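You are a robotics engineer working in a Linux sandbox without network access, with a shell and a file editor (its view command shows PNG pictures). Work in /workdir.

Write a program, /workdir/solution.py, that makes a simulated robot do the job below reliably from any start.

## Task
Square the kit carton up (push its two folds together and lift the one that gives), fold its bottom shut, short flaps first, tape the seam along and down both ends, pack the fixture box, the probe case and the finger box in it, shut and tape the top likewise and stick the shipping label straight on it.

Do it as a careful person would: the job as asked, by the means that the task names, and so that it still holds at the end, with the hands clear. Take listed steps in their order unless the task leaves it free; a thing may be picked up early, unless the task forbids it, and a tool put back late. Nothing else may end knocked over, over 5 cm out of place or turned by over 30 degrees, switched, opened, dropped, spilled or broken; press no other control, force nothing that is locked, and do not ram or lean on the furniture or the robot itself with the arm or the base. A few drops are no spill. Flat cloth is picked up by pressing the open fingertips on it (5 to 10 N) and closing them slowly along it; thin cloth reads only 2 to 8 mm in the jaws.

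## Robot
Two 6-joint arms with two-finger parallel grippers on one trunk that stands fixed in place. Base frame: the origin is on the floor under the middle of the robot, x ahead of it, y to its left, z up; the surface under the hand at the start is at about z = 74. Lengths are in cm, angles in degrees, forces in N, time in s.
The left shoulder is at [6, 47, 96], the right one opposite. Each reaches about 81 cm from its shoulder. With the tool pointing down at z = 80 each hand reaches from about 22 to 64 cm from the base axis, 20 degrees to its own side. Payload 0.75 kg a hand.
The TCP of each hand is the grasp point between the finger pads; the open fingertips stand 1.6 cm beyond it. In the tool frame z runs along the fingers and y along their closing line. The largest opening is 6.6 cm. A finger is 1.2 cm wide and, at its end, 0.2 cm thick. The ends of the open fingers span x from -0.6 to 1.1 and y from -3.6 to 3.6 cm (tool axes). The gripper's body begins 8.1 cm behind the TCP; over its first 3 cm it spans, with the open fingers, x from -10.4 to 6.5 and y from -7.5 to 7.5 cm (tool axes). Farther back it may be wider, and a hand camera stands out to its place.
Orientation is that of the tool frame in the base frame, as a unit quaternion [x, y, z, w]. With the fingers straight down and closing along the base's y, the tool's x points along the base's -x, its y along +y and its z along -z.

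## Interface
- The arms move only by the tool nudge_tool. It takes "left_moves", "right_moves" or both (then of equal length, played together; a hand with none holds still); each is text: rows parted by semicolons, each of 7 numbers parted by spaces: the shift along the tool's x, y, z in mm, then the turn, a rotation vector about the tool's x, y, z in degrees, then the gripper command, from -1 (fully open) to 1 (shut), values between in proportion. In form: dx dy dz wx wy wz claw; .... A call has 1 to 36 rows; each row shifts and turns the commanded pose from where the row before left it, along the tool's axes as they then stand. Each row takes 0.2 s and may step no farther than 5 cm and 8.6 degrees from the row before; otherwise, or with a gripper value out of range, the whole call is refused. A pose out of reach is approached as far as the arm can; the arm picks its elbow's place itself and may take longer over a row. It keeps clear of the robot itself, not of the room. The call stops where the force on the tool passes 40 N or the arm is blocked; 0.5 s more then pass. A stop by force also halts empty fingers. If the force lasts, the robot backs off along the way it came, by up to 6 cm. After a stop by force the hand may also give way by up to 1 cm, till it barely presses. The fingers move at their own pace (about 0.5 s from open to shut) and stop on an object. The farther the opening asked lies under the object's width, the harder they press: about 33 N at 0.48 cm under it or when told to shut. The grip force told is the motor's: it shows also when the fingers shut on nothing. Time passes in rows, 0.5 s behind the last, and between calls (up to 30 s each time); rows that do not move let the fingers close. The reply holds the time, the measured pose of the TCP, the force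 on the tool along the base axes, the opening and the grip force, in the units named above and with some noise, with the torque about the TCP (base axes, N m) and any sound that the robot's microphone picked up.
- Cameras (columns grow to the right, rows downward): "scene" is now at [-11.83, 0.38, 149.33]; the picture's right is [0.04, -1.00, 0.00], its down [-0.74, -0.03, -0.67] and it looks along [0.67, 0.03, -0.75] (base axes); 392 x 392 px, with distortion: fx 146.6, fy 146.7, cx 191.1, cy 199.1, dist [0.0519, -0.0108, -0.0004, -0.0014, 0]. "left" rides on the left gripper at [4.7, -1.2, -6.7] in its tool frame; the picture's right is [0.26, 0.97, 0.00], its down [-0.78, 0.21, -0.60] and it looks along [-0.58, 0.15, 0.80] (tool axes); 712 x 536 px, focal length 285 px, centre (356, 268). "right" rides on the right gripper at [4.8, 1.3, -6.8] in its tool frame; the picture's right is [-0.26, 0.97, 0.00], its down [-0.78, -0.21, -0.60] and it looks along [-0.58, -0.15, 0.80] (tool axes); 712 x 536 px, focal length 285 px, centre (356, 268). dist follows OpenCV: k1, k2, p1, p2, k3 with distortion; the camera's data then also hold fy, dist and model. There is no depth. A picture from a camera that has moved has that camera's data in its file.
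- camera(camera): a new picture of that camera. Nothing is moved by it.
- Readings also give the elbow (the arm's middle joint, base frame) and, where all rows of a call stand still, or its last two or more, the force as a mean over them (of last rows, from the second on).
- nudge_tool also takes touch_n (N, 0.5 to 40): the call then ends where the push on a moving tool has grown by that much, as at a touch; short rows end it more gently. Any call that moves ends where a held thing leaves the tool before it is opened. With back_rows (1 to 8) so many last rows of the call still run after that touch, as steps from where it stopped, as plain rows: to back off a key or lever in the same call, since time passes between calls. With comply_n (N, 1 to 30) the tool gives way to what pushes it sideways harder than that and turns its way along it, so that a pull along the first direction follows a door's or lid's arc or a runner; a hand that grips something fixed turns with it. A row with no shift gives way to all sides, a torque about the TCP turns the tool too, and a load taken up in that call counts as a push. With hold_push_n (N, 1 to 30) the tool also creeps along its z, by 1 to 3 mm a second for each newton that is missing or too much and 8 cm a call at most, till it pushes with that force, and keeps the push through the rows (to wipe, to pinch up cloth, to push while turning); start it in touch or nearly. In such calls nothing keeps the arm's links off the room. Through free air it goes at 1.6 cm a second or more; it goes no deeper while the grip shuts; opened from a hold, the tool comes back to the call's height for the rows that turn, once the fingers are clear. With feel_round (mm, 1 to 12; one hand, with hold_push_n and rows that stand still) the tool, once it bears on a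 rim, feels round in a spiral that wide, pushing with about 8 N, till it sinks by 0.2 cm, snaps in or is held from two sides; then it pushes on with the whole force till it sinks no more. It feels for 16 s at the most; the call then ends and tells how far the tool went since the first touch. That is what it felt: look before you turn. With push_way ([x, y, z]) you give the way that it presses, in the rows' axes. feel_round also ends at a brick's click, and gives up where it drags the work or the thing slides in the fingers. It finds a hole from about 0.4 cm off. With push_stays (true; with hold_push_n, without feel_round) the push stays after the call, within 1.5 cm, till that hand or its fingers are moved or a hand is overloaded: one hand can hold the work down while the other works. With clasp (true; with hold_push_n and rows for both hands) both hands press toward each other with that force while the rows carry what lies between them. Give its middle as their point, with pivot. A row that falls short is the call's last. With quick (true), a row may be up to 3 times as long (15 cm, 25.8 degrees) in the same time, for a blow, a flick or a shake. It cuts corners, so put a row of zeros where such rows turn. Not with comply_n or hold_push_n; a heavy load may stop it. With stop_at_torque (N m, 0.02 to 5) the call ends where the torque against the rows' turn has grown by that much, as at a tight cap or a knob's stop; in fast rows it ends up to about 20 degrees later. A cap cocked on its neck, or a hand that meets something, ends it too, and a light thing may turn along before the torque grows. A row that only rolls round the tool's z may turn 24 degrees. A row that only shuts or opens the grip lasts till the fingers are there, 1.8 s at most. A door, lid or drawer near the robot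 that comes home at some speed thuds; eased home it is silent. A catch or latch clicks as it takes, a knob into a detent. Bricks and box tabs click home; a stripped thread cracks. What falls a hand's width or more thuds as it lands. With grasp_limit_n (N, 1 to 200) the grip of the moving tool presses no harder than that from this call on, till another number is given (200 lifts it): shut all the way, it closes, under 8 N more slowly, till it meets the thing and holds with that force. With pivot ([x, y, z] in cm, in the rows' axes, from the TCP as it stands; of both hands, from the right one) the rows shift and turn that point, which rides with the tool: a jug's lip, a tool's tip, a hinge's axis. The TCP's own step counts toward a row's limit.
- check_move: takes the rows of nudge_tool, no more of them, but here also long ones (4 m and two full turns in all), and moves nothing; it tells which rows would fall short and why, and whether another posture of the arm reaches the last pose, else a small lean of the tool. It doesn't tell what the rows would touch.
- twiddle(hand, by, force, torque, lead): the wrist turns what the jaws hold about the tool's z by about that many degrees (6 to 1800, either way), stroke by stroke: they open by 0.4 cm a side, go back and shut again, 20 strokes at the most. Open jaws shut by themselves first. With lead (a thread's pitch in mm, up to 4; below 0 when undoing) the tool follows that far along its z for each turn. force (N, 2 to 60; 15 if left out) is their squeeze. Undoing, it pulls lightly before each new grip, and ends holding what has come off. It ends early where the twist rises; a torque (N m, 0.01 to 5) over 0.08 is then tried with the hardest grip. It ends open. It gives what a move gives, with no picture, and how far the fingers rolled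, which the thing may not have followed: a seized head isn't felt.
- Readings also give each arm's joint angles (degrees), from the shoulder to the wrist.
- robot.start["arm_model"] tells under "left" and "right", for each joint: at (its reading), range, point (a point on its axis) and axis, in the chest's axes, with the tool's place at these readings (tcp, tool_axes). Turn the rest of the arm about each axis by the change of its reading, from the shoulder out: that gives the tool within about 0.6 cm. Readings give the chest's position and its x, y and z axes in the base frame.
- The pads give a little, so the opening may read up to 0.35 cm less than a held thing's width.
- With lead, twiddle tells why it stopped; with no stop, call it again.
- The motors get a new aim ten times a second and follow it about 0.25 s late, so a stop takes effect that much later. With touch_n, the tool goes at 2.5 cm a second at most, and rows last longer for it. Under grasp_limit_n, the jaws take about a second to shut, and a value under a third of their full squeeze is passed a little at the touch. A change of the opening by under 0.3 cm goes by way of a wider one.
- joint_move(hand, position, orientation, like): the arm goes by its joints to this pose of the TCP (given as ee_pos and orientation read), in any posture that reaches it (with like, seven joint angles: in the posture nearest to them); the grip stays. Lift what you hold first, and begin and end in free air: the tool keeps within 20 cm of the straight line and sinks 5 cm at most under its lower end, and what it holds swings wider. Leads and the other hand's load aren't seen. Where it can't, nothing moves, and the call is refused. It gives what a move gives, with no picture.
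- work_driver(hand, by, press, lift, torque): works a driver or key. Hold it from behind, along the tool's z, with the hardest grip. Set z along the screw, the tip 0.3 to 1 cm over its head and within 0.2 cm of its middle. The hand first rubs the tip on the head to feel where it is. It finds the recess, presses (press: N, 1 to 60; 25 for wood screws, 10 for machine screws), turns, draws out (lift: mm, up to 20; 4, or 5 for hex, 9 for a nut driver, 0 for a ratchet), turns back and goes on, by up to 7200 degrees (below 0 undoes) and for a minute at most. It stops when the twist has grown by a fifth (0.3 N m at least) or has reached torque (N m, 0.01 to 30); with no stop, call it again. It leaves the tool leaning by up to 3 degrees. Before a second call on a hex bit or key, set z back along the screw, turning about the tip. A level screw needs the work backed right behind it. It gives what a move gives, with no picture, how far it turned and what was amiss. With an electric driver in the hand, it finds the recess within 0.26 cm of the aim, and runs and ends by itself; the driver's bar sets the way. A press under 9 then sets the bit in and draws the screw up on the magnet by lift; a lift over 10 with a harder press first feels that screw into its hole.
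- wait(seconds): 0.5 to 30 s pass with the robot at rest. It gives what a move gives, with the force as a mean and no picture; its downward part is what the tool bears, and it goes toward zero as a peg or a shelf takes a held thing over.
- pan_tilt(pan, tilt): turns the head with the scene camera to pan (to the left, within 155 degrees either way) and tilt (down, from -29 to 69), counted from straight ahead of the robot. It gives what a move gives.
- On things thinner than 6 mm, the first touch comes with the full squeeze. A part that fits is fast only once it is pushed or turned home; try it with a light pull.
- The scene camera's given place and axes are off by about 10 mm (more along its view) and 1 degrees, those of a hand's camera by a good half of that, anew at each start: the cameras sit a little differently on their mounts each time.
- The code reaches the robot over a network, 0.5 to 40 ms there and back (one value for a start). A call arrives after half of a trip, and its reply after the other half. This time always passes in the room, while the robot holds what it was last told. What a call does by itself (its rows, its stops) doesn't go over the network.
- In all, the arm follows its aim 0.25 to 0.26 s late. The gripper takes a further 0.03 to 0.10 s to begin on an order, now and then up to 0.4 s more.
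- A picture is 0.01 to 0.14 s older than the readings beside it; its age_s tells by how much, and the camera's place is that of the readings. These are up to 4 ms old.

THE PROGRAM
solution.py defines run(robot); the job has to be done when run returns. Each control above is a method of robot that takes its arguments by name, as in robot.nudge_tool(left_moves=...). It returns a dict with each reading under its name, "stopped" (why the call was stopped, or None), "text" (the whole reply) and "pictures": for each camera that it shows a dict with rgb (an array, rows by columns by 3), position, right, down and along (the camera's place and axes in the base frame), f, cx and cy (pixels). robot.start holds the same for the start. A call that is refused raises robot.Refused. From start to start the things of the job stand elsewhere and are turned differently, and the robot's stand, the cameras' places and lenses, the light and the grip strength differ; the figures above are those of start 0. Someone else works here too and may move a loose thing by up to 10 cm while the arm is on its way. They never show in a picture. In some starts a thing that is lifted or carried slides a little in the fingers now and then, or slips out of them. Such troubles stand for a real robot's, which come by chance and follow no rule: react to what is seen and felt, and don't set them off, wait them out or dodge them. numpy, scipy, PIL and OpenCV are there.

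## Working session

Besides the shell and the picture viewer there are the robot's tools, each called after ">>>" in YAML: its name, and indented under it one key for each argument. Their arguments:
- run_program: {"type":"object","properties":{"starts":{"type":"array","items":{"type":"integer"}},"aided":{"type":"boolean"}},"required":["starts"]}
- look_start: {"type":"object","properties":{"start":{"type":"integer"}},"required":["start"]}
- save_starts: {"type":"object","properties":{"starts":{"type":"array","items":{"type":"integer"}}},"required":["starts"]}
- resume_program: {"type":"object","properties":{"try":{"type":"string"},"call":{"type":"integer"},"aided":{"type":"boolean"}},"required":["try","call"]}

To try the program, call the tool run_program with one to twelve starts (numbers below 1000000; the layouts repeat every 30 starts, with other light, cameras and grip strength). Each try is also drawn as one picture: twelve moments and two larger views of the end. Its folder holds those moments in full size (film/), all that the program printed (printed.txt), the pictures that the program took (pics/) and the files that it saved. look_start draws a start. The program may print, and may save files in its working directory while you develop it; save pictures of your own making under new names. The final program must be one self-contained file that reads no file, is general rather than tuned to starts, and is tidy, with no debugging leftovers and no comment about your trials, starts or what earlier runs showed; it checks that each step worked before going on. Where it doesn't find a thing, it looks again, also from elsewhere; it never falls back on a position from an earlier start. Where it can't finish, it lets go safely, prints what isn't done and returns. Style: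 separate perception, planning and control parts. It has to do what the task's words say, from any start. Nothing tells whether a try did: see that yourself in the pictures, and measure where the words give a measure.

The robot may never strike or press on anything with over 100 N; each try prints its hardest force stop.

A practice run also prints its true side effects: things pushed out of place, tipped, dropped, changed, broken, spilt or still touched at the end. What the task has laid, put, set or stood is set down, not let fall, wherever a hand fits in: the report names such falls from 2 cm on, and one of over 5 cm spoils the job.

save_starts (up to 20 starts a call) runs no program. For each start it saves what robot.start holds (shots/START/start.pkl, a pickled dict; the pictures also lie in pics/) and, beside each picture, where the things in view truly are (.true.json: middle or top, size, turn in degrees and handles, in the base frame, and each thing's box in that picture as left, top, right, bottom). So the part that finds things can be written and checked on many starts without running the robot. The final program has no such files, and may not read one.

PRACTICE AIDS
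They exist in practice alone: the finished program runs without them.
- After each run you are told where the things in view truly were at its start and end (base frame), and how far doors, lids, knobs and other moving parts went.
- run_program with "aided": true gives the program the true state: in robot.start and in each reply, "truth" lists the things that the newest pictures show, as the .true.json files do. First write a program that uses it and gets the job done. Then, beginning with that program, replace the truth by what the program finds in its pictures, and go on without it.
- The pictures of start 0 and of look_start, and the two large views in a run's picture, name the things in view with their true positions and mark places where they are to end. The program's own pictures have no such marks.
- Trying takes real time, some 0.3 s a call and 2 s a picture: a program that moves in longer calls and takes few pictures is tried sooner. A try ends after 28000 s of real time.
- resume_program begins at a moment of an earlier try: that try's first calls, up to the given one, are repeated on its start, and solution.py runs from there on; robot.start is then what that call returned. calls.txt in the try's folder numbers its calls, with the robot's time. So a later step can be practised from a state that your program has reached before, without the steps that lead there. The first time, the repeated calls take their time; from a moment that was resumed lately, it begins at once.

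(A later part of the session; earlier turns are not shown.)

```bash
cd /workdir && cat src/p4a_camera.py src/p4b_find.py
```

```text
# ======================================================================================
# Perception: cameras, colours and outlines
# ======================================================================================


class Camera:
    """What is learnt about a camera: its true place on its mount and the colour that it gives the grey table."""

    def __init__(self, picture, arm=None):
        self.arm, self.mount, self.grey = arm, np.eye(4), np.ones(3)
        view = View(picture, self)
        self.seat = inv(arm.reading) @ view.given if arm else None  # its pose in the tool frame
        table = view.unrolled(on_table(46, 0), 16, 44, 1).reshape(-1, 3)
        tint = np.log((table[:, 0] + 1) / (table[:, 2] + 1))
        self.grey = np.median(table[(tint > -0.4) & (tint < 0.16) & (table.mean(1) > 64)], axis=0)


class View:
    """A picture together with the camera that took it."""

    def __init__(self, picture, camera):
        self.camera = camera
        self.colour = ((np.asarray(picture["rgb"]) + 4.0) / camera.grey).astype(np.float32)
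        self.K = np.array([[picture["f"], 0, picture["cx"]], [0, picture.get("fy", picture["f"]), picture["cy"]],
                           [0, 0, 1]])
        self.lens = np.array(picture.get("dist", np.zeros(5)), float)
        axes = np.array([picture["right"], picture["down"], picture["along"]]).T
        self.given = frame(picture["position"], Rotation.from_matrix(axes).as_matrix())
        self.motors = camera.arm and camera.arm.motors
        self.place()

    def place(self):
        """Works out the camera's true pose from the calibration."""
        arm = self.camera.arm
        self.pose = (arm.correction(self.motors) if arm else np.eye(4)) @ self.given @ self.camera.mount

    def pixels_per_cm(self, pose):
        return self.K[0, 0] / np.linalg.norm(pose[:3, 3] - self.pose[:3, 3])

    def rays(self, pixels):
        """Unit directions, in the camera's axes."""
        flat = cv2.undistortPoints(np.asarray(pixels, float).reshape(-1, 1, 2), self.K, self.lens)[:, 0]
        rays = np.c_[flat, np.ones(len(flat))]
        return rays / np.linalg.norm(rays, axis=1, keepdims=True)

    def looks_past(self, x, rays):
        """Whether rays pass that x before they meet the table."""
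        eye, rays = self.pose[:3, 3], rays @ self.pose[:3, :3].T
        return rays[:, 0] * (eye[2] - TABLE) > -rays[:, 2] * (x - eye[0])

    def project(self, points):
        """Pixels of points; those behind or far beside the camera land outside the picture."""
        local = apply(inv(self.pose), points)
        ahead = local[..., 2] > 0.4 * np.linalg.norm(local[..., :2], axis=-1)
        x, y = np.moveaxis(local[..., :2] / np.where(ahead, local[..., 2], np.inf)[..., None], -1, 0)
        (k1, k2, p1, p2, k3), r2 = self.lens, x * x + y * y
        swell = 1 + r2 * (k1 + r2 * (k2 + r2 * k3))
        bent = np.stack([x * swell + 2 * p1 * x * y + p2 * (r2 + 2 * x * x),
                         y * swell + 2 * p2 * x * y + p1 * (r2 + 2 * y * y)], -1)
        return np.where(ahead[..., None], bent * np.diag(self.K)[:2] + self.K[:2, 2], -1000.0)

    def unrolled(self, plane, half_x, half_y, per_cm):
        """The picture as it lies on the xy plane of a pose; columns run along x and rows along y."""
        xs, ys = np.meshgrid(*[np.arange(-round(h * per_cm), round(h * per_cm) + 1) / per_cm for h in (half_x, half_y)])
        return sample(self.colour, self.project(apply(plane, np.stack([xs, ys, 0 * xs], -1))))


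def sample(image, pixels):
    """An image's values at a table of pixels; zero outside."""
    return cv2.remap(image, pixels.astype(np.float32), None, cv2.INTER_LINEAR)


def paint(colour, name):
    """Where an image, balanced on the table's grey, shows a colour."""
    red, green, blue = np.moveaxis(np.log(cv2.GaussianBlur(colour, (0, 0), 0.7) + 1e-3), -1, 0)
    warm, yellow, value = red - green, green - blue, np.exp(np.maximum(np.maximum(red, green), blue))
    amber = (warm > 0.27) & (yellow > 0.55)
    if name == "white":
        around = np.where(value < 0.5, 1, value)[::6, ::6]
        around = cv2.medianBlur((100 * around.clip(0, 2.5)).astype(np.uint8), 2 * (len(value) ** 2 // 20000) + 1) / 100
        return (value > 1.1 * cv2.resize(around, value.shape[::-1])) & (abs(warm + yellow) < 0.3)
    return {"card": (warm + yellow > 0.3) & (yellow > 0.15) & (warm > 0.08) & (warm < 0.42) & ~amber & (value > 0.15),
            "amber": amber & (warm < 0.6) & (value > 0.15),
            "red": (warm > 0.5) & (yellow < 0.35) & (value > 0.2),
            "orange": (warm > 0.34) & (yellow > 0.2) & (value > 0.2),
            "blue": (warm + yellow < -0.4) & (value > 0.2),
            "black": (value < 0.42) & (abs(warm + yellow) < 0.25)}[name]


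def morph(mask, operation, size):
    return cv2.morphologyEx(mask.astype(np.uint8), operation, cv2.getStructuringElement(cv2.MORPH_ELLIPSE, (size, size)))


def outline_gaps(blocks, view, rays):
    """By how many pixels rays pass outside the outline of the blocks."""
    poses, halves = map(np.array, zip(*blocks))
    poses = inv(view.pose) @ poses
    eye = -np.einsum("nji,nj->ni", poses[:, :3, :3], poses[:, :3, 3])
    bounding = (eye @ SIDE_A.T > halves @ abs(SIDE_A).T) != (eye @ SIDE_B.T > halves @ abs(SIDE_B).T)
    normals = np.cross((SIDE_A + SIDE_B) * halves[:, None] - eye[:, None], np.cross(SIDE_A, SIDE_B))
    normals *= np.sign((normals * (SIDE_A + SIDE_B)).sum(-1, keepdims=True)) / np.linalg.norm(normals, axis=-1, keepdims=True)
    gaps = np.einsum("nij,nej->nei", poses[:, :3, :3], normals) @ rays.T
    return view.K[0, 0] * np.where(bounding[..., None], gaps, -1).max(1).min(0)


def outline_rays(view, mask, blocks, leeway):
    """Rays to the rim of those patches of a warm colour that lie within some pixels of the blocks.

    Stretches where the robot or the picture's border cuts a patch off are left out.
    """
    grain = 2 * round(view.K[0, 0] / 100) + 1
    count, labels = cv2.connectedComponents(morph(mask, cv2.MORPH_OPEN, 3))
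    rows, columns = np.nonzero(labels[::2, ::2])
    if not len(rows):
        return np.zeros((0, 3))
    chosen = slice(None, None, len(rows) // 3000 + 1)
    near = outline_gaps(blocks, view, view.rays(2 * np.c_[columns, rows][chosen])) < leeway
    owners = labels[::2, ::2][rows, columns][chosen]
    sizes, shares = np.bincount(labels.ravel()), np.bincount(owners, near, count) / (np.bincount(owners, None, count) + 0.5)
    patch = morph(((shares > 0.6) & (sizes > 0.03 * sizes[shares > 0.6].sum()))[labels], cv2.MORPH_CLOSE, grain)
    rims = cv2.findContours(patch, cv2.RETR_EXTERNAL, cv2.CHAIN_APPROX_NONE)[0]
    hidden = np.pad(morph(paint(view.colour, "black"), cv2.MORPH_OPEN, grain)[1:-1, 1:-1], 1, constant_values=1)
    hidden = morph(hidden, cv2.MORPH_DILATE, grain + 4)
    points = np.array([p for rim in rims for p in rim[::grain // 2 + 1, 0] if not hidden[p[1], p[0]]])
    if len(points) < 8:
        return np.zeros((0, 3))
    soft = cv2.GaussianBlur(patch.astype(np.float32), (0, 0), 2)
    outward = -np.stack([cv2.Sobel(soft, -1, *way)[points[:, 1], points[:, 0]] for way in ((1, 0), (0, 1))], -1)
    outward /= np.linalg.norm(outward, axis=1, keepdims=True) + 1e-9
    steps = np.arange(-2.5, 3.01, 0.5)
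    warmth = sample(view.colour[..., 0] - view.colour[..., 2], points[:, None] + steps[:, None] * outward[:, None])
    fall = np.maximum(warmth[:, :-1] - warmth[:, 1:], 1e-6) ** 2
    return view.rays(points + outward * (fall @ (steps[1:] - 0.25) / fall.sum(1))[:, None])


def fit(gaps, spreads, first=None, scales=(20, 8, 3, 1)):
    """The numbers, near zero by their spreads, that close the gaps (in pixels); gaps that won't close are ignored."""
    numbers, spreads = np.zeros(len(spreads)) if first is None else first, np.asarray(spreads, float)
    for scale in scales:
        def errors(x):
            gap = gaps(x) / scale
            return np.r_[0.3 * np.sign(gap) * np.sqrt(np.log1p(gap * gap)), x / spreads]
        numbers = least_squares(errors, numbers, x_scale=spreads, ftol=2e-3, max_nfev=15).x
    return numbers


def likeness(view, thing, poses, blur):
    """How well the picture shows the thing in each of the poses: 0 for not at all, up to 1."""
    def pixels(points):
        return view.project(np.einsum("nij,kj->nki", poses[:, :3, :3], points) + poses[:, None, :3, 3])
    tint = np.ones(len(poses))
    for colour, spots in thing.spots.items():
        mask = cv2.GaussianBlur(paint(view.colour, colour).astype(np.float32), (0, 0), blur)
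        shares = np.concatenate([sample(mask, part).mean(1) for part in np.array_split(pixels(spots), len(poses) // 30000 + 1)])
        tint *= np.minimum(1, shares / 0.5)
    likely = np.argsort(-tint)[:12000]
    scores, poses = np.zeros(len(poses)), poses[likely]
    eye = np.einsum("nji,nj->ni", poses[:, :3, :3], view.pose[:3, 3] - poses[:, :3, 3])
    facing = (np.einsum("nek,efk->nef", eye[:, None] - thing.edges[:, 0], thing.edges[:, 2:]) > 0).any(-1)
    first, last = pixels(thing.edges[:, 0])[:, :, None], pixels(thing.edges[:, 1])[:, :, None]
    length = np.linalg.norm(last - first, axis=-1, keepdims=True) + 1e-6
    points = first + np.linspace(0, 1, 6)[:, None] * (last - first)
    across = blur * (last - first) @ [[0, 1], [-1, 0]] / length
    image = np.log(cv2.GaussianBlur(view.colour, (0, 0), 0.6 * blur) + 0.25)
    inner, outer = (sample(image, (points + side * across).reshape(len(poses), -1, 2)) for side in (-1, 1))
    change = (inner - outer) * (inner * outer != 0)
    change = np.linalg.norm(change.reshape(len(poses), -1, 3, 2, 3).mean(3), axis=-1)
    weights = facing * np.linalg.norm(thing.edges[:, 1] - thing.edges[:, 0], axis=1)
    scores[likely] = tint[likely] * ((change / (change + 0.12)).mean(2) * weights).sum(1) / weights.sum(1)
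    return scores


def search(view, thing, guess, spans, allowed=None):
    """The pose that fits best within the spans (a shift and a turn) of the guess, in its axes, and its likeness."""
    spans, step = np.array(spans, float), min(0.7, max(spans[:3]) / 6)
    sizes = np.repeat([1, 110 / thing.size[0]], 3)
    for _ in range(4):
        counts = np.ceil(spans / (step * sizes))
        grid = np.stack(np.meshgrid(*[np.linspace(-s, s, int(2 * n + 1)) for s, n in zip(spans, counts)]), -1).reshape(-1, 6)
        poses = np.tile(guess, (len(grid), 1, 1))
        poses[:, :3, 3] += grid[:, :3] @ guess[:3, :3].T
        poses[:, :3, :3] = guess[:3, :3] @ Rotation.from_rotvec(grid[:, 3:], degrees=True).as_matrix()
        poses = poses if allowed is None else poses[allowed(poses[:, :3, 3])]
        scores = likeness(view, thing, poses, max(1.0, 0.6 * step * view.pixels_per_cm(guess)))
        guess, spans, step = poses[scores.argmax()], np.minimum(spans, 2 * step * sizes), step / 2.2
    return guess, scores.max()


# ======================================================================================
# Perception: finding and checking the things
# ======================================================================================

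CARTON_SPREADS = [5, 5, 8, 2] + [5] * 8
BACKDROP = 63.0  # behind this x stands the leaflet, whose pictures have the colour of card
SEEN = 0.4  # the likeness from which a thing counts as found


def find_flat_carton(view):
    """The flat carton, roughly, or None."""
    card = morph(paint(view.unrolled(on_table(50, 0), 30, 50, 2), "card"), cv2.MORPH_OPEN, 13)
    for rim in cv2.findContours(card, cv2.RETR_EXTERNAL, cv2.CHAIN_APPROX_SIMPLE)[0]:
        corners = cv2.boxPoints(cv2.minAreaRect(rim)) / 2 + [20, -50]
        across, along = sorted(np.diff(corners[:3], axis=0), key=np.linalg.norm)
        lengths = np.linalg.norm([across, along], axis=1)
        if abs(lengths - [2 * (LONG_HINGE + FLAP), 2 * (HALF_LENGTH + HALF_WIDTH)]).max() < 4:
            return Carton(on_table(*corners.mean(0), wrap(heading_of(along) - 90, 180)))
    return None


def fit_outline(views, model, spreads, leeway):
    """Fits numbers from which a model gives the carton, within a leeway in cm.

    Gives that carton and, for each view that shows enough of it, the share of its outline that fits.
    """
    def gaps(x):
        blocks = model(x).blocks()
        return [outline_gaps(blocks, view, rim) for view, rim in zip(views, rims)]
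    numbers = np.zeros(len(spreads))
    for near, scales in ((leeway, (30, 10, 3)), (1, (2, 1))):
        carton = model(numbers)
        masks = [paint(view.colour, "card") | paint(view.colour, "amber") & (carton.bottom[0] > 45) for view in views]
        rims = [outline_rays(view, mask, carton.blocks(), near * view.pixels_per_cm(carton.place))
                for view, mask in zip(views, masks)]
        numbers = fit(lambda x: np.concatenate(gaps(x)), spreads, numbers, scales)
    counted = [gap[(gap < 2.5) | ~view.looks_past(BACKDROP, rim)] for view, rim, gap in zip(views, rims, gaps(numbers))]
    return model(numbers), [np.mean(abs(gap) < 2.5) for gap in counted if len(gap) > 25] or [0.0]


def calibrate(views, flat):
    """Finds the joints' offsets, the arms' lean and the cameras' mounts with which all views agree on the flat carton."""
    def model(x):
        for camera, own in zip(cameras, x[3:].reshape(-1, 14)):
            camera.mount = twist(own[:6])
            if camera.arm:
                foot = frame(camera.arm.shoulder)
                camera.arm.offset, camera.arm.lean = own[6:12], foot @ twist([0, 0, 0, *own[12:], 0]) @ inv(foot)
        for view in views:
            view.place()
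        return flat.changed(np.r_[x[:3], np.zeros(9)])
    cameras, spreads = list(dict.fromkeys(view.camera for view in views)), [3, 3, 3]
    for camera in cameras:
        spreads += [0.4, 0.4, 1, 0.5, 0.5, 0.5] + [3] * 6 + [0.4] * 2 if camera.arm else [1, 1, 2] + [1] * 11
    return fit_outline(views, model, spreads, 6)


def fit_carton(views, guesses, leeway=6):
    """The carton that, starting from one of the guesses, fits the views best, and the share of its outline that fits."""
    fits = [fit_outline(views, guess.changed, CARTON_SPREADS, leeway) for guess in guesses]
    return max(((carton, np.mean(shares)) for carton, shares in fits), key=lambda found: found[1])


def find_thing(view, thing, middle, span, allowed=None):
    """A thing that lies level, within a span (x, y) of a point: its pose, with x away from the robot, and its likeness."""
    pose, score = search(view, thing, frame(middle), [*span, 0, 0, 0, thing.period / 2], allowed)
    return frame(pose[:3, 3], rot(Z, wrap(heading_of(pose[:3, 0]), thing.period))), score


def agree(thing, A, B, within):
    """Whether two level poses of a thing are much the same."""
    turn = wrap(heading_of(A[:3, 0]) - heading_of(B[:3, 0]), thing.period)
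    return np.linalg.norm(A[:3, 3] - B[:3, 3]) < within and abs(turn) < 8 * within


def tape_shows(views, carton):
    """The shares of the right end, the seam and the left end on which tape is seen."""
    end, lid, shares = HALF_LENGTH + CARD, carton.lid, []
    for first, last, normal in (((-end, lid - 1), (-end, lid - 3), -Y), ((1 - end, lid), (end - 1, lid), Z),
                                ((end, lid - 1), (end, lid - 3), Y)):
        points = apply(carton.place, [[[x, y, z] for x in (-1, 1, -5.5, 5.5)] for y, z in np.linspace(first, last, 12)])
        taped = np.zeros((12, 2), bool)
        for view in views:
            if (view.pose[:3, 3] - points[0, 0]) @ carton.place[:3, :3] @ normal > 0:
                colour = sample(cv2.GaussianBlur(view.colour, (0, 0), 1), view.project(points)) + 0.02
                warmth = np.log(colour[..., 0] / colour[..., 2])
                taped |= warmth[:, :2] > np.maximum(warmth[:, 2:].max(1, keepdims=True), 0.45) + 0.12
        shares.append(taped.mean())
    return shares


class Sight:
    """The robot's cameras."""

    def __init__(self, motion):
        self.motion = motion
        self.cameras = {name: Camera(picture, motion.arms.get(name)) for name, picture in motion.robot.start["pictures"].items()}

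    def view(self, name):
        return View(self.motion.picture(name), self.cameras[name])

    def viewpoint(self, arm, target, R, distance):
        """The tool pose with axes R from which the hand's camera sees the target clear of the fingers."""
        seat = self.cameras[arm.name].seat
        return arm.raised(tip_at(target, R, apply(seat, distance * unit([0, -0.3, 1]))), TABLE)
```

```bash
cd /workdir && cat src/p5_carton.py src/p7_pack.py
```

```text
# ======================================================================================
# Planning: handling the carton
# ======================================================================================

WORK_PLACE = on_table(45, -6)
TURNING_PLACES = {1: WORK_PLACE, 2: on_table(40, -4), 3: on_table(37, -1)}  # where each quarter turn ends
TAPING_PLACE = on_table(37, -11, 50)
LABELLING_PLACE = on_table(41, -6, 15)
# Where the hands clasp the ends (x, z from their middle), and their roll and dip, for each quarter turn and for none
CLASPS = {1: (-1.2, 1.2, -45, 33), 2: (-1.2, 1.2, -45, 33), 3: (-2.7, 3.8, -65, 33), None: (0, 2.5, 0, 50)}
HEEL, TOE = np.array([0.6, 0, 1.6]), np.array([-0.6, 0, 1.6])  # the fingertips' edges on and off the camera's side
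KNUCKLE = np.array([-0.75, 0, 1.1])  # on the fingers' edge, a little above the toe
HELD_LENGTH = HALF_LENGTH + CARD


def square_up(m, carton, ready):
    """Squeezes the carton's two folds together, so that the right one rises, and carries it to the work place."""
    def hands(angle, force, place, dip=74, lift=0):
        low = np.array([0, HALF_LENGTH, CARD])
        high = low + rot(X, -lift) @ [0, -2 * HALF_LENGTH - 2 * HALF_WIDTH * cos(angle), 2 * HALF_WIDTH * sin(angle)]
        squeeze = force * place[:3, :3] @ unit(high - low)
        fold = low + [0, 1.2 * sin(dip) + angle / 90 * CARD, np.interp(angle, [20, 40], [-CARD, -0.1])]
        left = place @ tip_at(fold, pointing(-90, dip), HEEL)
        right = place @ tip_at(high + 0.3 * Z, pointing(90, np.interp(angle, [20, 90], [78, 92])), KNUCKLE)
        return (left, squeeze * [1, 1, 0] - np.interp(angle, [0, 20, 40], [4, 3, 0]) * Z), (right, -squeeze)
    first = FLAT if carton.shear < 6 else min(carton.shear, 45)
    floor = carton.place @ frame(HALF_WIDTH * cos(carton.shear) * Y)  # under the wall that lies on the table
    (left, _), (right, _), along = *hands(first, 0, floor), floor[:3, 1]
    for arm in m.arms.values():
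        m.set_opening(arm, OPEN_WIDTH)
    m.travel(22, left=shifted(left, 2 * (Z - along)), right=shifted(right, 2 * (Z + along)))  # clear of things beside it
    ready()
    m.move(shifted(left, 2 * Z + 0.8 * along), shifted(right, 2 * Z - along), step=0.8)
    m.move((shifted(left, 0.6 * along), -3 * Z), shifted(right, -0.6 * along), step=0.5)
    m.move(*hands(first, 10, floor), step=0.3)
    for angle, force in ((FLAT, 22), (6, 22), (12, 20), (20, 16), (30, 12), (45, 7)):
        if angle >= first:
            m.move(*hands(angle, force, floor), step=0.3 if angle < 25 else 0.8, turn=3)
    m.play(hands(45, 4, floor, 74, 2), hands(50, 4, WORK_PLACE, 40, 2),
           *[hands(angle, 3, WORK_PLACE, 38, 1) for angle in (65, 80, 90)], step=0.8, turn=3)


def lock_square(m):
    """Holds the squared carton down and starts a short flap, whose edges then keep the walls from springing back."""
    def finger(angle, gap=0.0):
        turn = rot(Z, -angle)
        point = [-SHORT_HINGE, -HALF_LENGTH, HALF_WIDTH] + turn @ [-5.5, -0.6 - gap, 0]
        return WORK_PLACE @ tip_at(point, pointing(70, 25)), turn @ (3 * Y * (gap == 0))
    left, right = m.left, m.right
    m.go(right, (about(apply(right.goal, KNUCKLE), X, -20) @ right.goal, right.push), step=0.5, turn=3)
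    m.go(right, (right.goal, Y - 10 * Z), rest=1)
    press = WORK_PLACE @ tip_at([0, 7.5, 2 * (HALF_WIDTH + CARD) - 0.2], pointing(-90, 50), HEEL)
    m.go(left, [shifted(left.goal, [0, 2, 3]), shifted(left.goal, [0, 4, 20]), shifted(press, 2 * Z)], step=2)
    m.go(left, (press, -14 * Z), step=0.5, rest=1)
    m.go(right, shifted(right.goal, [0, -2, 4]), step=1)
    fold = [finger(0, 2)] + [finger(angle) for angle in range(0, 81, 10)]
    m.set_opening(right, 0)
    m.travel(22, right=[finger(0, 4)] + fold)
    m.go(right, fold, step=0.8)
    m.go(right, [finger(40, 1), finger(10, 5)], step=1.5)
    m.go(left, shifted(left.goal, 3 * Z), step=1)
    return Carton(WORK_PLACE, LYING, 84, (0, 0, 0, 43))


def carry(m, carton, place, tips, ready):
    """Clasps the carton by its ends and sets it down at a place, tipped away from the robot by a quarter turn or none."""
    def hands(share, gap=0.0, lift=0.0):
        angle = 90 * share
        height = carton.middle * cos(angle) + moved.middle * sin(angle) if tips else carton.middle
        middle = shifted(between(carton.place, place, share), (height + lift) * Z)
        body = middle @ frame(R=rot(Y, tips * angle))
        return [(body @ tip_at([x, side * (HELD_LENGTH + gap), z], rot(Y, roll) @ pointing(-90 * side, dip), TOE),
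                 -side * middle[:3, 1] * (8 if gap == 0 else 0)) for side in (1, -1)]
    moved = replace(carton, place=place, turns=carton.turns + tips)
    x, z, roll, dip = CLASPS[moved.turns if tips else None]
    stages = [hands(0, 3), hands(0, 0.5), hands(0), hands(0)] + [hands(k / 10, lift=1.5) for k in range(11)]
    stages += [hands(1, lift=0.25), hands(1, 0.3), hands(1, 3)]
    m.set_opening(m.left, 0)
    m.set_opening(m.right, OPEN_WIDTH)
    m.travel(carton.middle + 12, left=[stage[0] for stage in stages], right=[stage[1] for stage in stages])
    ready()
    m.play(*stages[1:4], step=0.6)
    m.play(*stages[4:-3], step=1.5, turn=4)
    m.play(*stages[-3:], step=0.5)
    return moved


def spread_flaps(m, carton, ready):
    """Bends the upper long flaps outward, out of the hands' way."""
    def hands(angle, radius=6.3, gap=0.0, moment=0.0):
        stage = []
        for side in (1, -1):
            turn = rot(Y, side * angle)
            point = [side * HALF_WIDTH, 0, carton.middle + LONG_HINGE] + turn @ [-side * (0.5 + gap), 0, radius]
            stage.append((carton.place @ tip_at(point, pointing(-80 * side, 56)),
                          carton.place[:3, :3] @ turn @ X * side * moment / radius))
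        return stage
    stages = [hands(0, 11, 2), hands(0, gap=2), hands(0, moment=10)] + [hands(angle, moment=40) for angle in (12, 25, 40)]
    stages += [hands(20), hands(10, gap=1.5), hands(0, 11, 2)]
    for arm in m.arms.values():
        m.set_opening(arm, 0)
    m.travel(carton.lid + 13, left=[stage[0] for stage in stages], right=[stage[1] for stage in stages])
    ready()
    m.play(*stages[1:6], step=0.8)
    m.play(*stages[6:], step=1.5)
    return carton.folded(-14, 0)


def fold_short_flaps(m, carton, ready):
    """Bends the upper short flaps right in, so that they spring back no farther than level, and carries the carton on.

    The walls wedge the bent flaps; a squeeze toward the carton's two sharp corners frees them.
    """
    def outside(lean, depth, gap=0.0, force=0.0, down=0.0, skew=0.0, at=carton.place):
        return [(at @ tip_at([side * skew, side * (HELD_LENGTH + gap), hinge - depth],
                             rot(X, -side * lean) @ pointing(0, 90), [0, side * OPEN_WIDTH / 2, 1.6]),
                 at[:3, :3] @ [-side * force * skew / HALF_LENGTH, -side * force, -down]) for side in (1, -1)]

    def inside(lean, force):
        return [(carton.place @ tip_at([0, side * (HALF_LENGTH - CARD), hinge],
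                                       rot(X, -side * lean) @ pointing(0, 90), [0, -side * OPEN_WIDTH / 2, -3.4]),
                 side * force * carton.place[:3, 1]) for side in (1, -1)]
    hinge, target, corner = carton.middle + SHORT_HINGE, TAPING_PLACE, 2.5 * (carton.turns - 2)
    bend = [outside(45, 1.5, 6.5), outside(45, 1.5, 2, 6), outside(45, 1.5, 0, 10), outside(30, 1.8, 0, 5, 3),
            outside(30, 5.8, 0.3, 0, 5), inside(22, 7), inside(14, 10)]
    for arm in m.arms.values():
        m.set_opening(arm, OPEN_WIDTH)
    m.travel(hinge + FLAP + 5, left=[stage[0] for stage in bend], right=[stage[1] for stage in bend])
    ready()
    m.play(*bend[1:], step=0.8, turn=3)
    bent = all(np.linalg.norm(arm.off_goal()) < 2.5 for arm in m.arms.values())
    m.play(inside(22, 0), outside(30, 5.8, 1.2), outside(30, 1, 1.2), outside(35, 1.3, 1.2, skew=corner), step=1.5)
    if not bent:
        raise Failure("a short flap would not bend in")
    m.play(*[outside(35, 1.3, 0, force, 1, corner) for force in (3, 6, 10)], step=0.4, rest=2)
    m.play(outside(30, 1.5, 0, 5, skew=corner), outside(30, 1.3, 0, 5, skew=corner, at=target), step=0.8, turn=3)
    m.play(outside(30, 1.5, 0.5, skew=corner, at=target), outside(35, 1.5, 2, skew=corner, at=target),
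           outside(35, -3, 6, at=target), step=1, turn=3)
    return replace(carton, place=target).folded(np.mean(carton.upper[:2]), 92)


def fold_long_flaps(m, carton, ready):
    """The right hand folds the near long flap; the left backs the carton, folds the far one and then holds both."""
    def on_flap(side, angle, radius, y, gap, moment):
        turn = rot(Y, -side * angle)
        force = (gap == 0) * np.interp(angle, [0, 12, 90], [0.2, 0.8, 1]) * moment / radius
        point = [side * HALF_WIDTH, y, carton.middle + LONG_HINGE] + turn @ [side * (CARD + gap), 0, radius]
        return point, place[:3, :3] @ turn @ X * -side * force

    def near(angle, gap=0.0, moment=45):
        point, force = on_flap(-1, max(angle, near_rest), 6.3, -0.5, gap, moment)
        return place @ tip_at(point, pointing(0, 50), TOE if angle < 50 else HEEL), force

    def far(angle, gap=0.0, moment=50, radius=5.4, y=9, dip=50):
        point, force = on_flap(1, max(angle, far_rest), radius, y, gap, moment)
        return place @ tip_at(point, pointing(-90, dip), HEEL + [0, OPEN_WIDTH / 2, 0]), force

    def backing(angle, gap=0.0):
        return far(angle, gap, 45, 6.3, 1.5, 46)
    place, (near_rest, far_rest) = carton.place, carton.upper[:2]
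    for arm in m.arms.values():
        m.set_opening(arm, OPEN_WIDTH)
    m.travel(carton.lid + 15, left=[backing(far_rest, 3.5), backing(14), far(far_rest, 1), far(45), far(90)],
             right=[near(near_rest, 2), near(45), near(90)])
    ready()
    angles = ((near_rest, far_rest), (near_rest + 12, far_rest + 8), (25, 14), (35, 14), (45, 12), (55, 8), (70, 3))
    m.play(*[(backing(b), near(a)) for a, b in angles], (backing(0, 1), near(80)), (backing(far_rest / 2, 2), near(90)), step=0.7)
    m.move(far(far_rest / 2, 1), near(90, moment=80), step=1.5)
    m.go(m.left, [far(angle) for angle in range(0, 91, 10)] + [far(90, moment=85)], step=0.7, rest=1)
    shut = all(arm.off_goal()[2] < 1.2 for arm in m.arms.values())
    m.go(m.right, [shifted(m.right.goal, 3 * Z), shifted(m.right.goal, place[:3, :3] @ [-2, -6, 8])], step=1.5)
    if not shut:
        raise Failure("a long flap would not go down")
    return carton.folded(90, 92)


# ======================================================================================
# Planning: packing and labelling
# ======================================================================================

RIM = 2 * LONG_HINGE + CARD / 2 + FLAP  # the height of the open upright carton
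LABEL_OFFSET = -4.2  # from the seam


class Berth:
    """Where a box goes in the carton, by which hand, and how that hand leans to keep clear of the flaps."""

    def __init__(self, box, hand, x, level, heading, dip, lean):
        self.box, self.hand = box, hand
        width, height = box.size[1:]
        self.grip = tip_at([0, 0, max(0.8, height - 2.4) - height / 2], pointing(0, dip))
        self.rest = frame([x, 0, level + height / 2], rot(Z, heading))
        self.entry = frame([x, 0, level + width / 2 * abs(sin(lean))], rot(Y, lean) @ rot(Z, heading)) @ frame(height / 2 * Z)


BERTHS = [Berth(PROBE_CASE, "left", -2.9, FLOOR, -90, 80, 15),
          Berth(FINGER_BOX, "right", 2.9, FLOOR, 90, 80, -15),
          Berth(FIXTURE_BOX, "left", 2.4, FLOOR + FINGER_BOX.size[2], 0, 72, 0)]
HAND_BODY = np.array([[x, y, z] for xs, ys, zs in (((-3, 3), (-7.5, 0, 7.5), (-8, -11)), ((-10.4,), (-2.2, 2.2), (-9, -13.5)),
                                                   ((6.5,), (-1.5, 1.5), (-7, -9.5)), ((-3.3, 2.8), (-5.6, 5.6), (-6,)),
                                                   ((0,), (-3.6, 3.6), (1.6,))) for x in xs for y in ys for z in zs])


def clearance(pose, carton):
    """How far the open hand keeps from the walls and flaps of the open upright carton, be it inside or outside."""
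    x, y, z = apply(inv(carton.place) @ pose, HAND_BODY).T
    flare = -np.tan(np.radians(np.where(x < 0, *carton.upper[:2]))) * np.clip(z - carton.lid, 0, FLAP)
    depth = np.minimum(HALF_WIDTH + flare - abs(x), HALF_LENGTH - abs(y))
    return np.maximum(depth if carton.holds(pose[:3, 3]) else -depth - CARD, z - RIM).min()


def box_grasp(arm, berth, box, carton):
    """The best pose from which to grip a box: from either end, and leaning sideways where reach or room ask for it."""
    def merit(choice):
        lean, pose = choice
        reach = max(min(arm.margin(q), arm.margin(arm.inverse(shifted(pose, 7 * Z), q))) * (1 if q[4] > 0 else 0.3)
                    for q in arm.postures(pose))
        return min(15, reach, 10 * clearance(pose, carton)) - abs(lean) / 3
    return max(((lean, box @ frame(R=rot(Z, flip) @ rot(X, lean)) @ berth.grip)
                for flip in (0, 180) for lean in (0, 8, -8, 16, -16, 24, -24)), key=merit)[1]


def pack_box(m, berth, grasp, carton):
    """Picks a box up from a viewpoint over it and sets it in its berth."""
    def check_hold():
        if abs(arm.width - berth.box.size[1]) > 0.7:
            raise Failure(f"the {berth.box.name} isn't in the jaws")
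    arm = m.arms[berth.hand]
    down = carton.place @ berth.entry @ berth.grip
    above = shifted(down, (TABLE + RIM + 5.5 - down[2, 3]) * Z)
    m.go(arm, shifted(grasp, 12 * Z if carton.holds(grasp[:3, 3]) else 6 * Z), step=2)
    m.settle(arm)
    m.go(arm, grasp, step=0.8)
    m.grip(arm, 0)
    check_hold()
    m.go(arm, shifted(grasp, 6 * Z), step=1.5)
    m.travel(above[2, 3] - TABLE, **{arm.name: [above, down]})
    m.go(arm, shifted(down, 2 * Z), step=1.5)
    m.go(arm, shifted(down, 0.1 * Z), step=0.5, rest=1)
    check_hold()
    m.grip(arm, berth.box.size[1] + 0.9)
    m.go(arm, shifted(down, 4 * Z), step=1)
    m.go(arm, above, step=2)


def label_pinch(label, back=0.0, up=0.0):
    """The hand's pose at the label's free end, the jaws over and under it."""
    return label @ tip_at([1.2 - LABEL.size[0] / 2 - back, 0, up], pointing(0, 22, -90))


def peel_label(m, label):
    arm = m.left
    m.set_opening(arm, 2.5)
    m.travel(12, left=[label_pinch(label, 5, 1), label_pinch(label)])
    m.go(arm, label_pinch(label, 2.5), step=1)
    m.settle(arm, within=0.1)
    m.go(arm, label_pinch(label), step=0.7)
    m.settle(arm)
    m.grip(arm, 0)
    m.go(arm, [label_pinch(label, *way) for way in ((1.4, 0.3), (3.4, 1), (6.4, 2), (10.4, 3), (12.4, 8))], step=0.7)


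def lay_label(m, carton):
    """Lowers the label's hanging end on the near flap, lays the rest down and draws the finger out from under it."""
    def at(y, z):
        return carton.place @ tip_at([LABEL_OFFSET, y, carton.lid + z], pointing(-90, 22, -90))
    arm = m.left
    m.travel(carton.lid + 12, left=[at(2.5, 8), at(4.2, 0.6)])
    m.go(arm, at(2.5, 6.5), step=1)
    m.settle(arm, within=0.1)
    m.go(arm, [at(2.6, 5.1), at(3.3, 3.9), at(3.9, 2.1), at(4.2, 0.6)], step=0.5)
    m.grip(arm, 1.0)
    m.go(arm, [at(5.2, 1), at(6.5, 1), at(8, 1.1), at(10, 3)], step=0.4)
    m.go(arm, at(12, 8), step=1.5)


def rub_label(m, carton, label):
    """The left hand holds the carton while the right one strokes the label from its middle to both ends."""
    def finger(x, up=0.0):
        point = apply(label, [x, 0, 0])
        return (tip_at([*point[:2], TABLE + carton.lid + up], carton.place[:3, :3] @ pointing(90, 70), HEEL), -6 * Z * (up == 0))
    hold = carton.place @ tip_at([5.5, 9, carton.lid], pointing(-110, 45), HEEL)
    m.set_opening(m.left, 0)
    m.set_opening(m.right, 3.5)
    m.travel(carton.lid + 10, left=[shifted(hold, 3 * Z), hold], right=[finger(0, 3), finger(5), finger(-5)])
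    m.go(m.left, (hold, -14 * Z), step=0.6)
    for end in (5.2, -5.2):
        m.go(m.right, [finger(0, 1.5), finger(0), finger(end), finger(end, 1.5)], step=0.6)
    m.move(shifted(hold, 5 * Z), finger(-5, 5), step=1.5)
```

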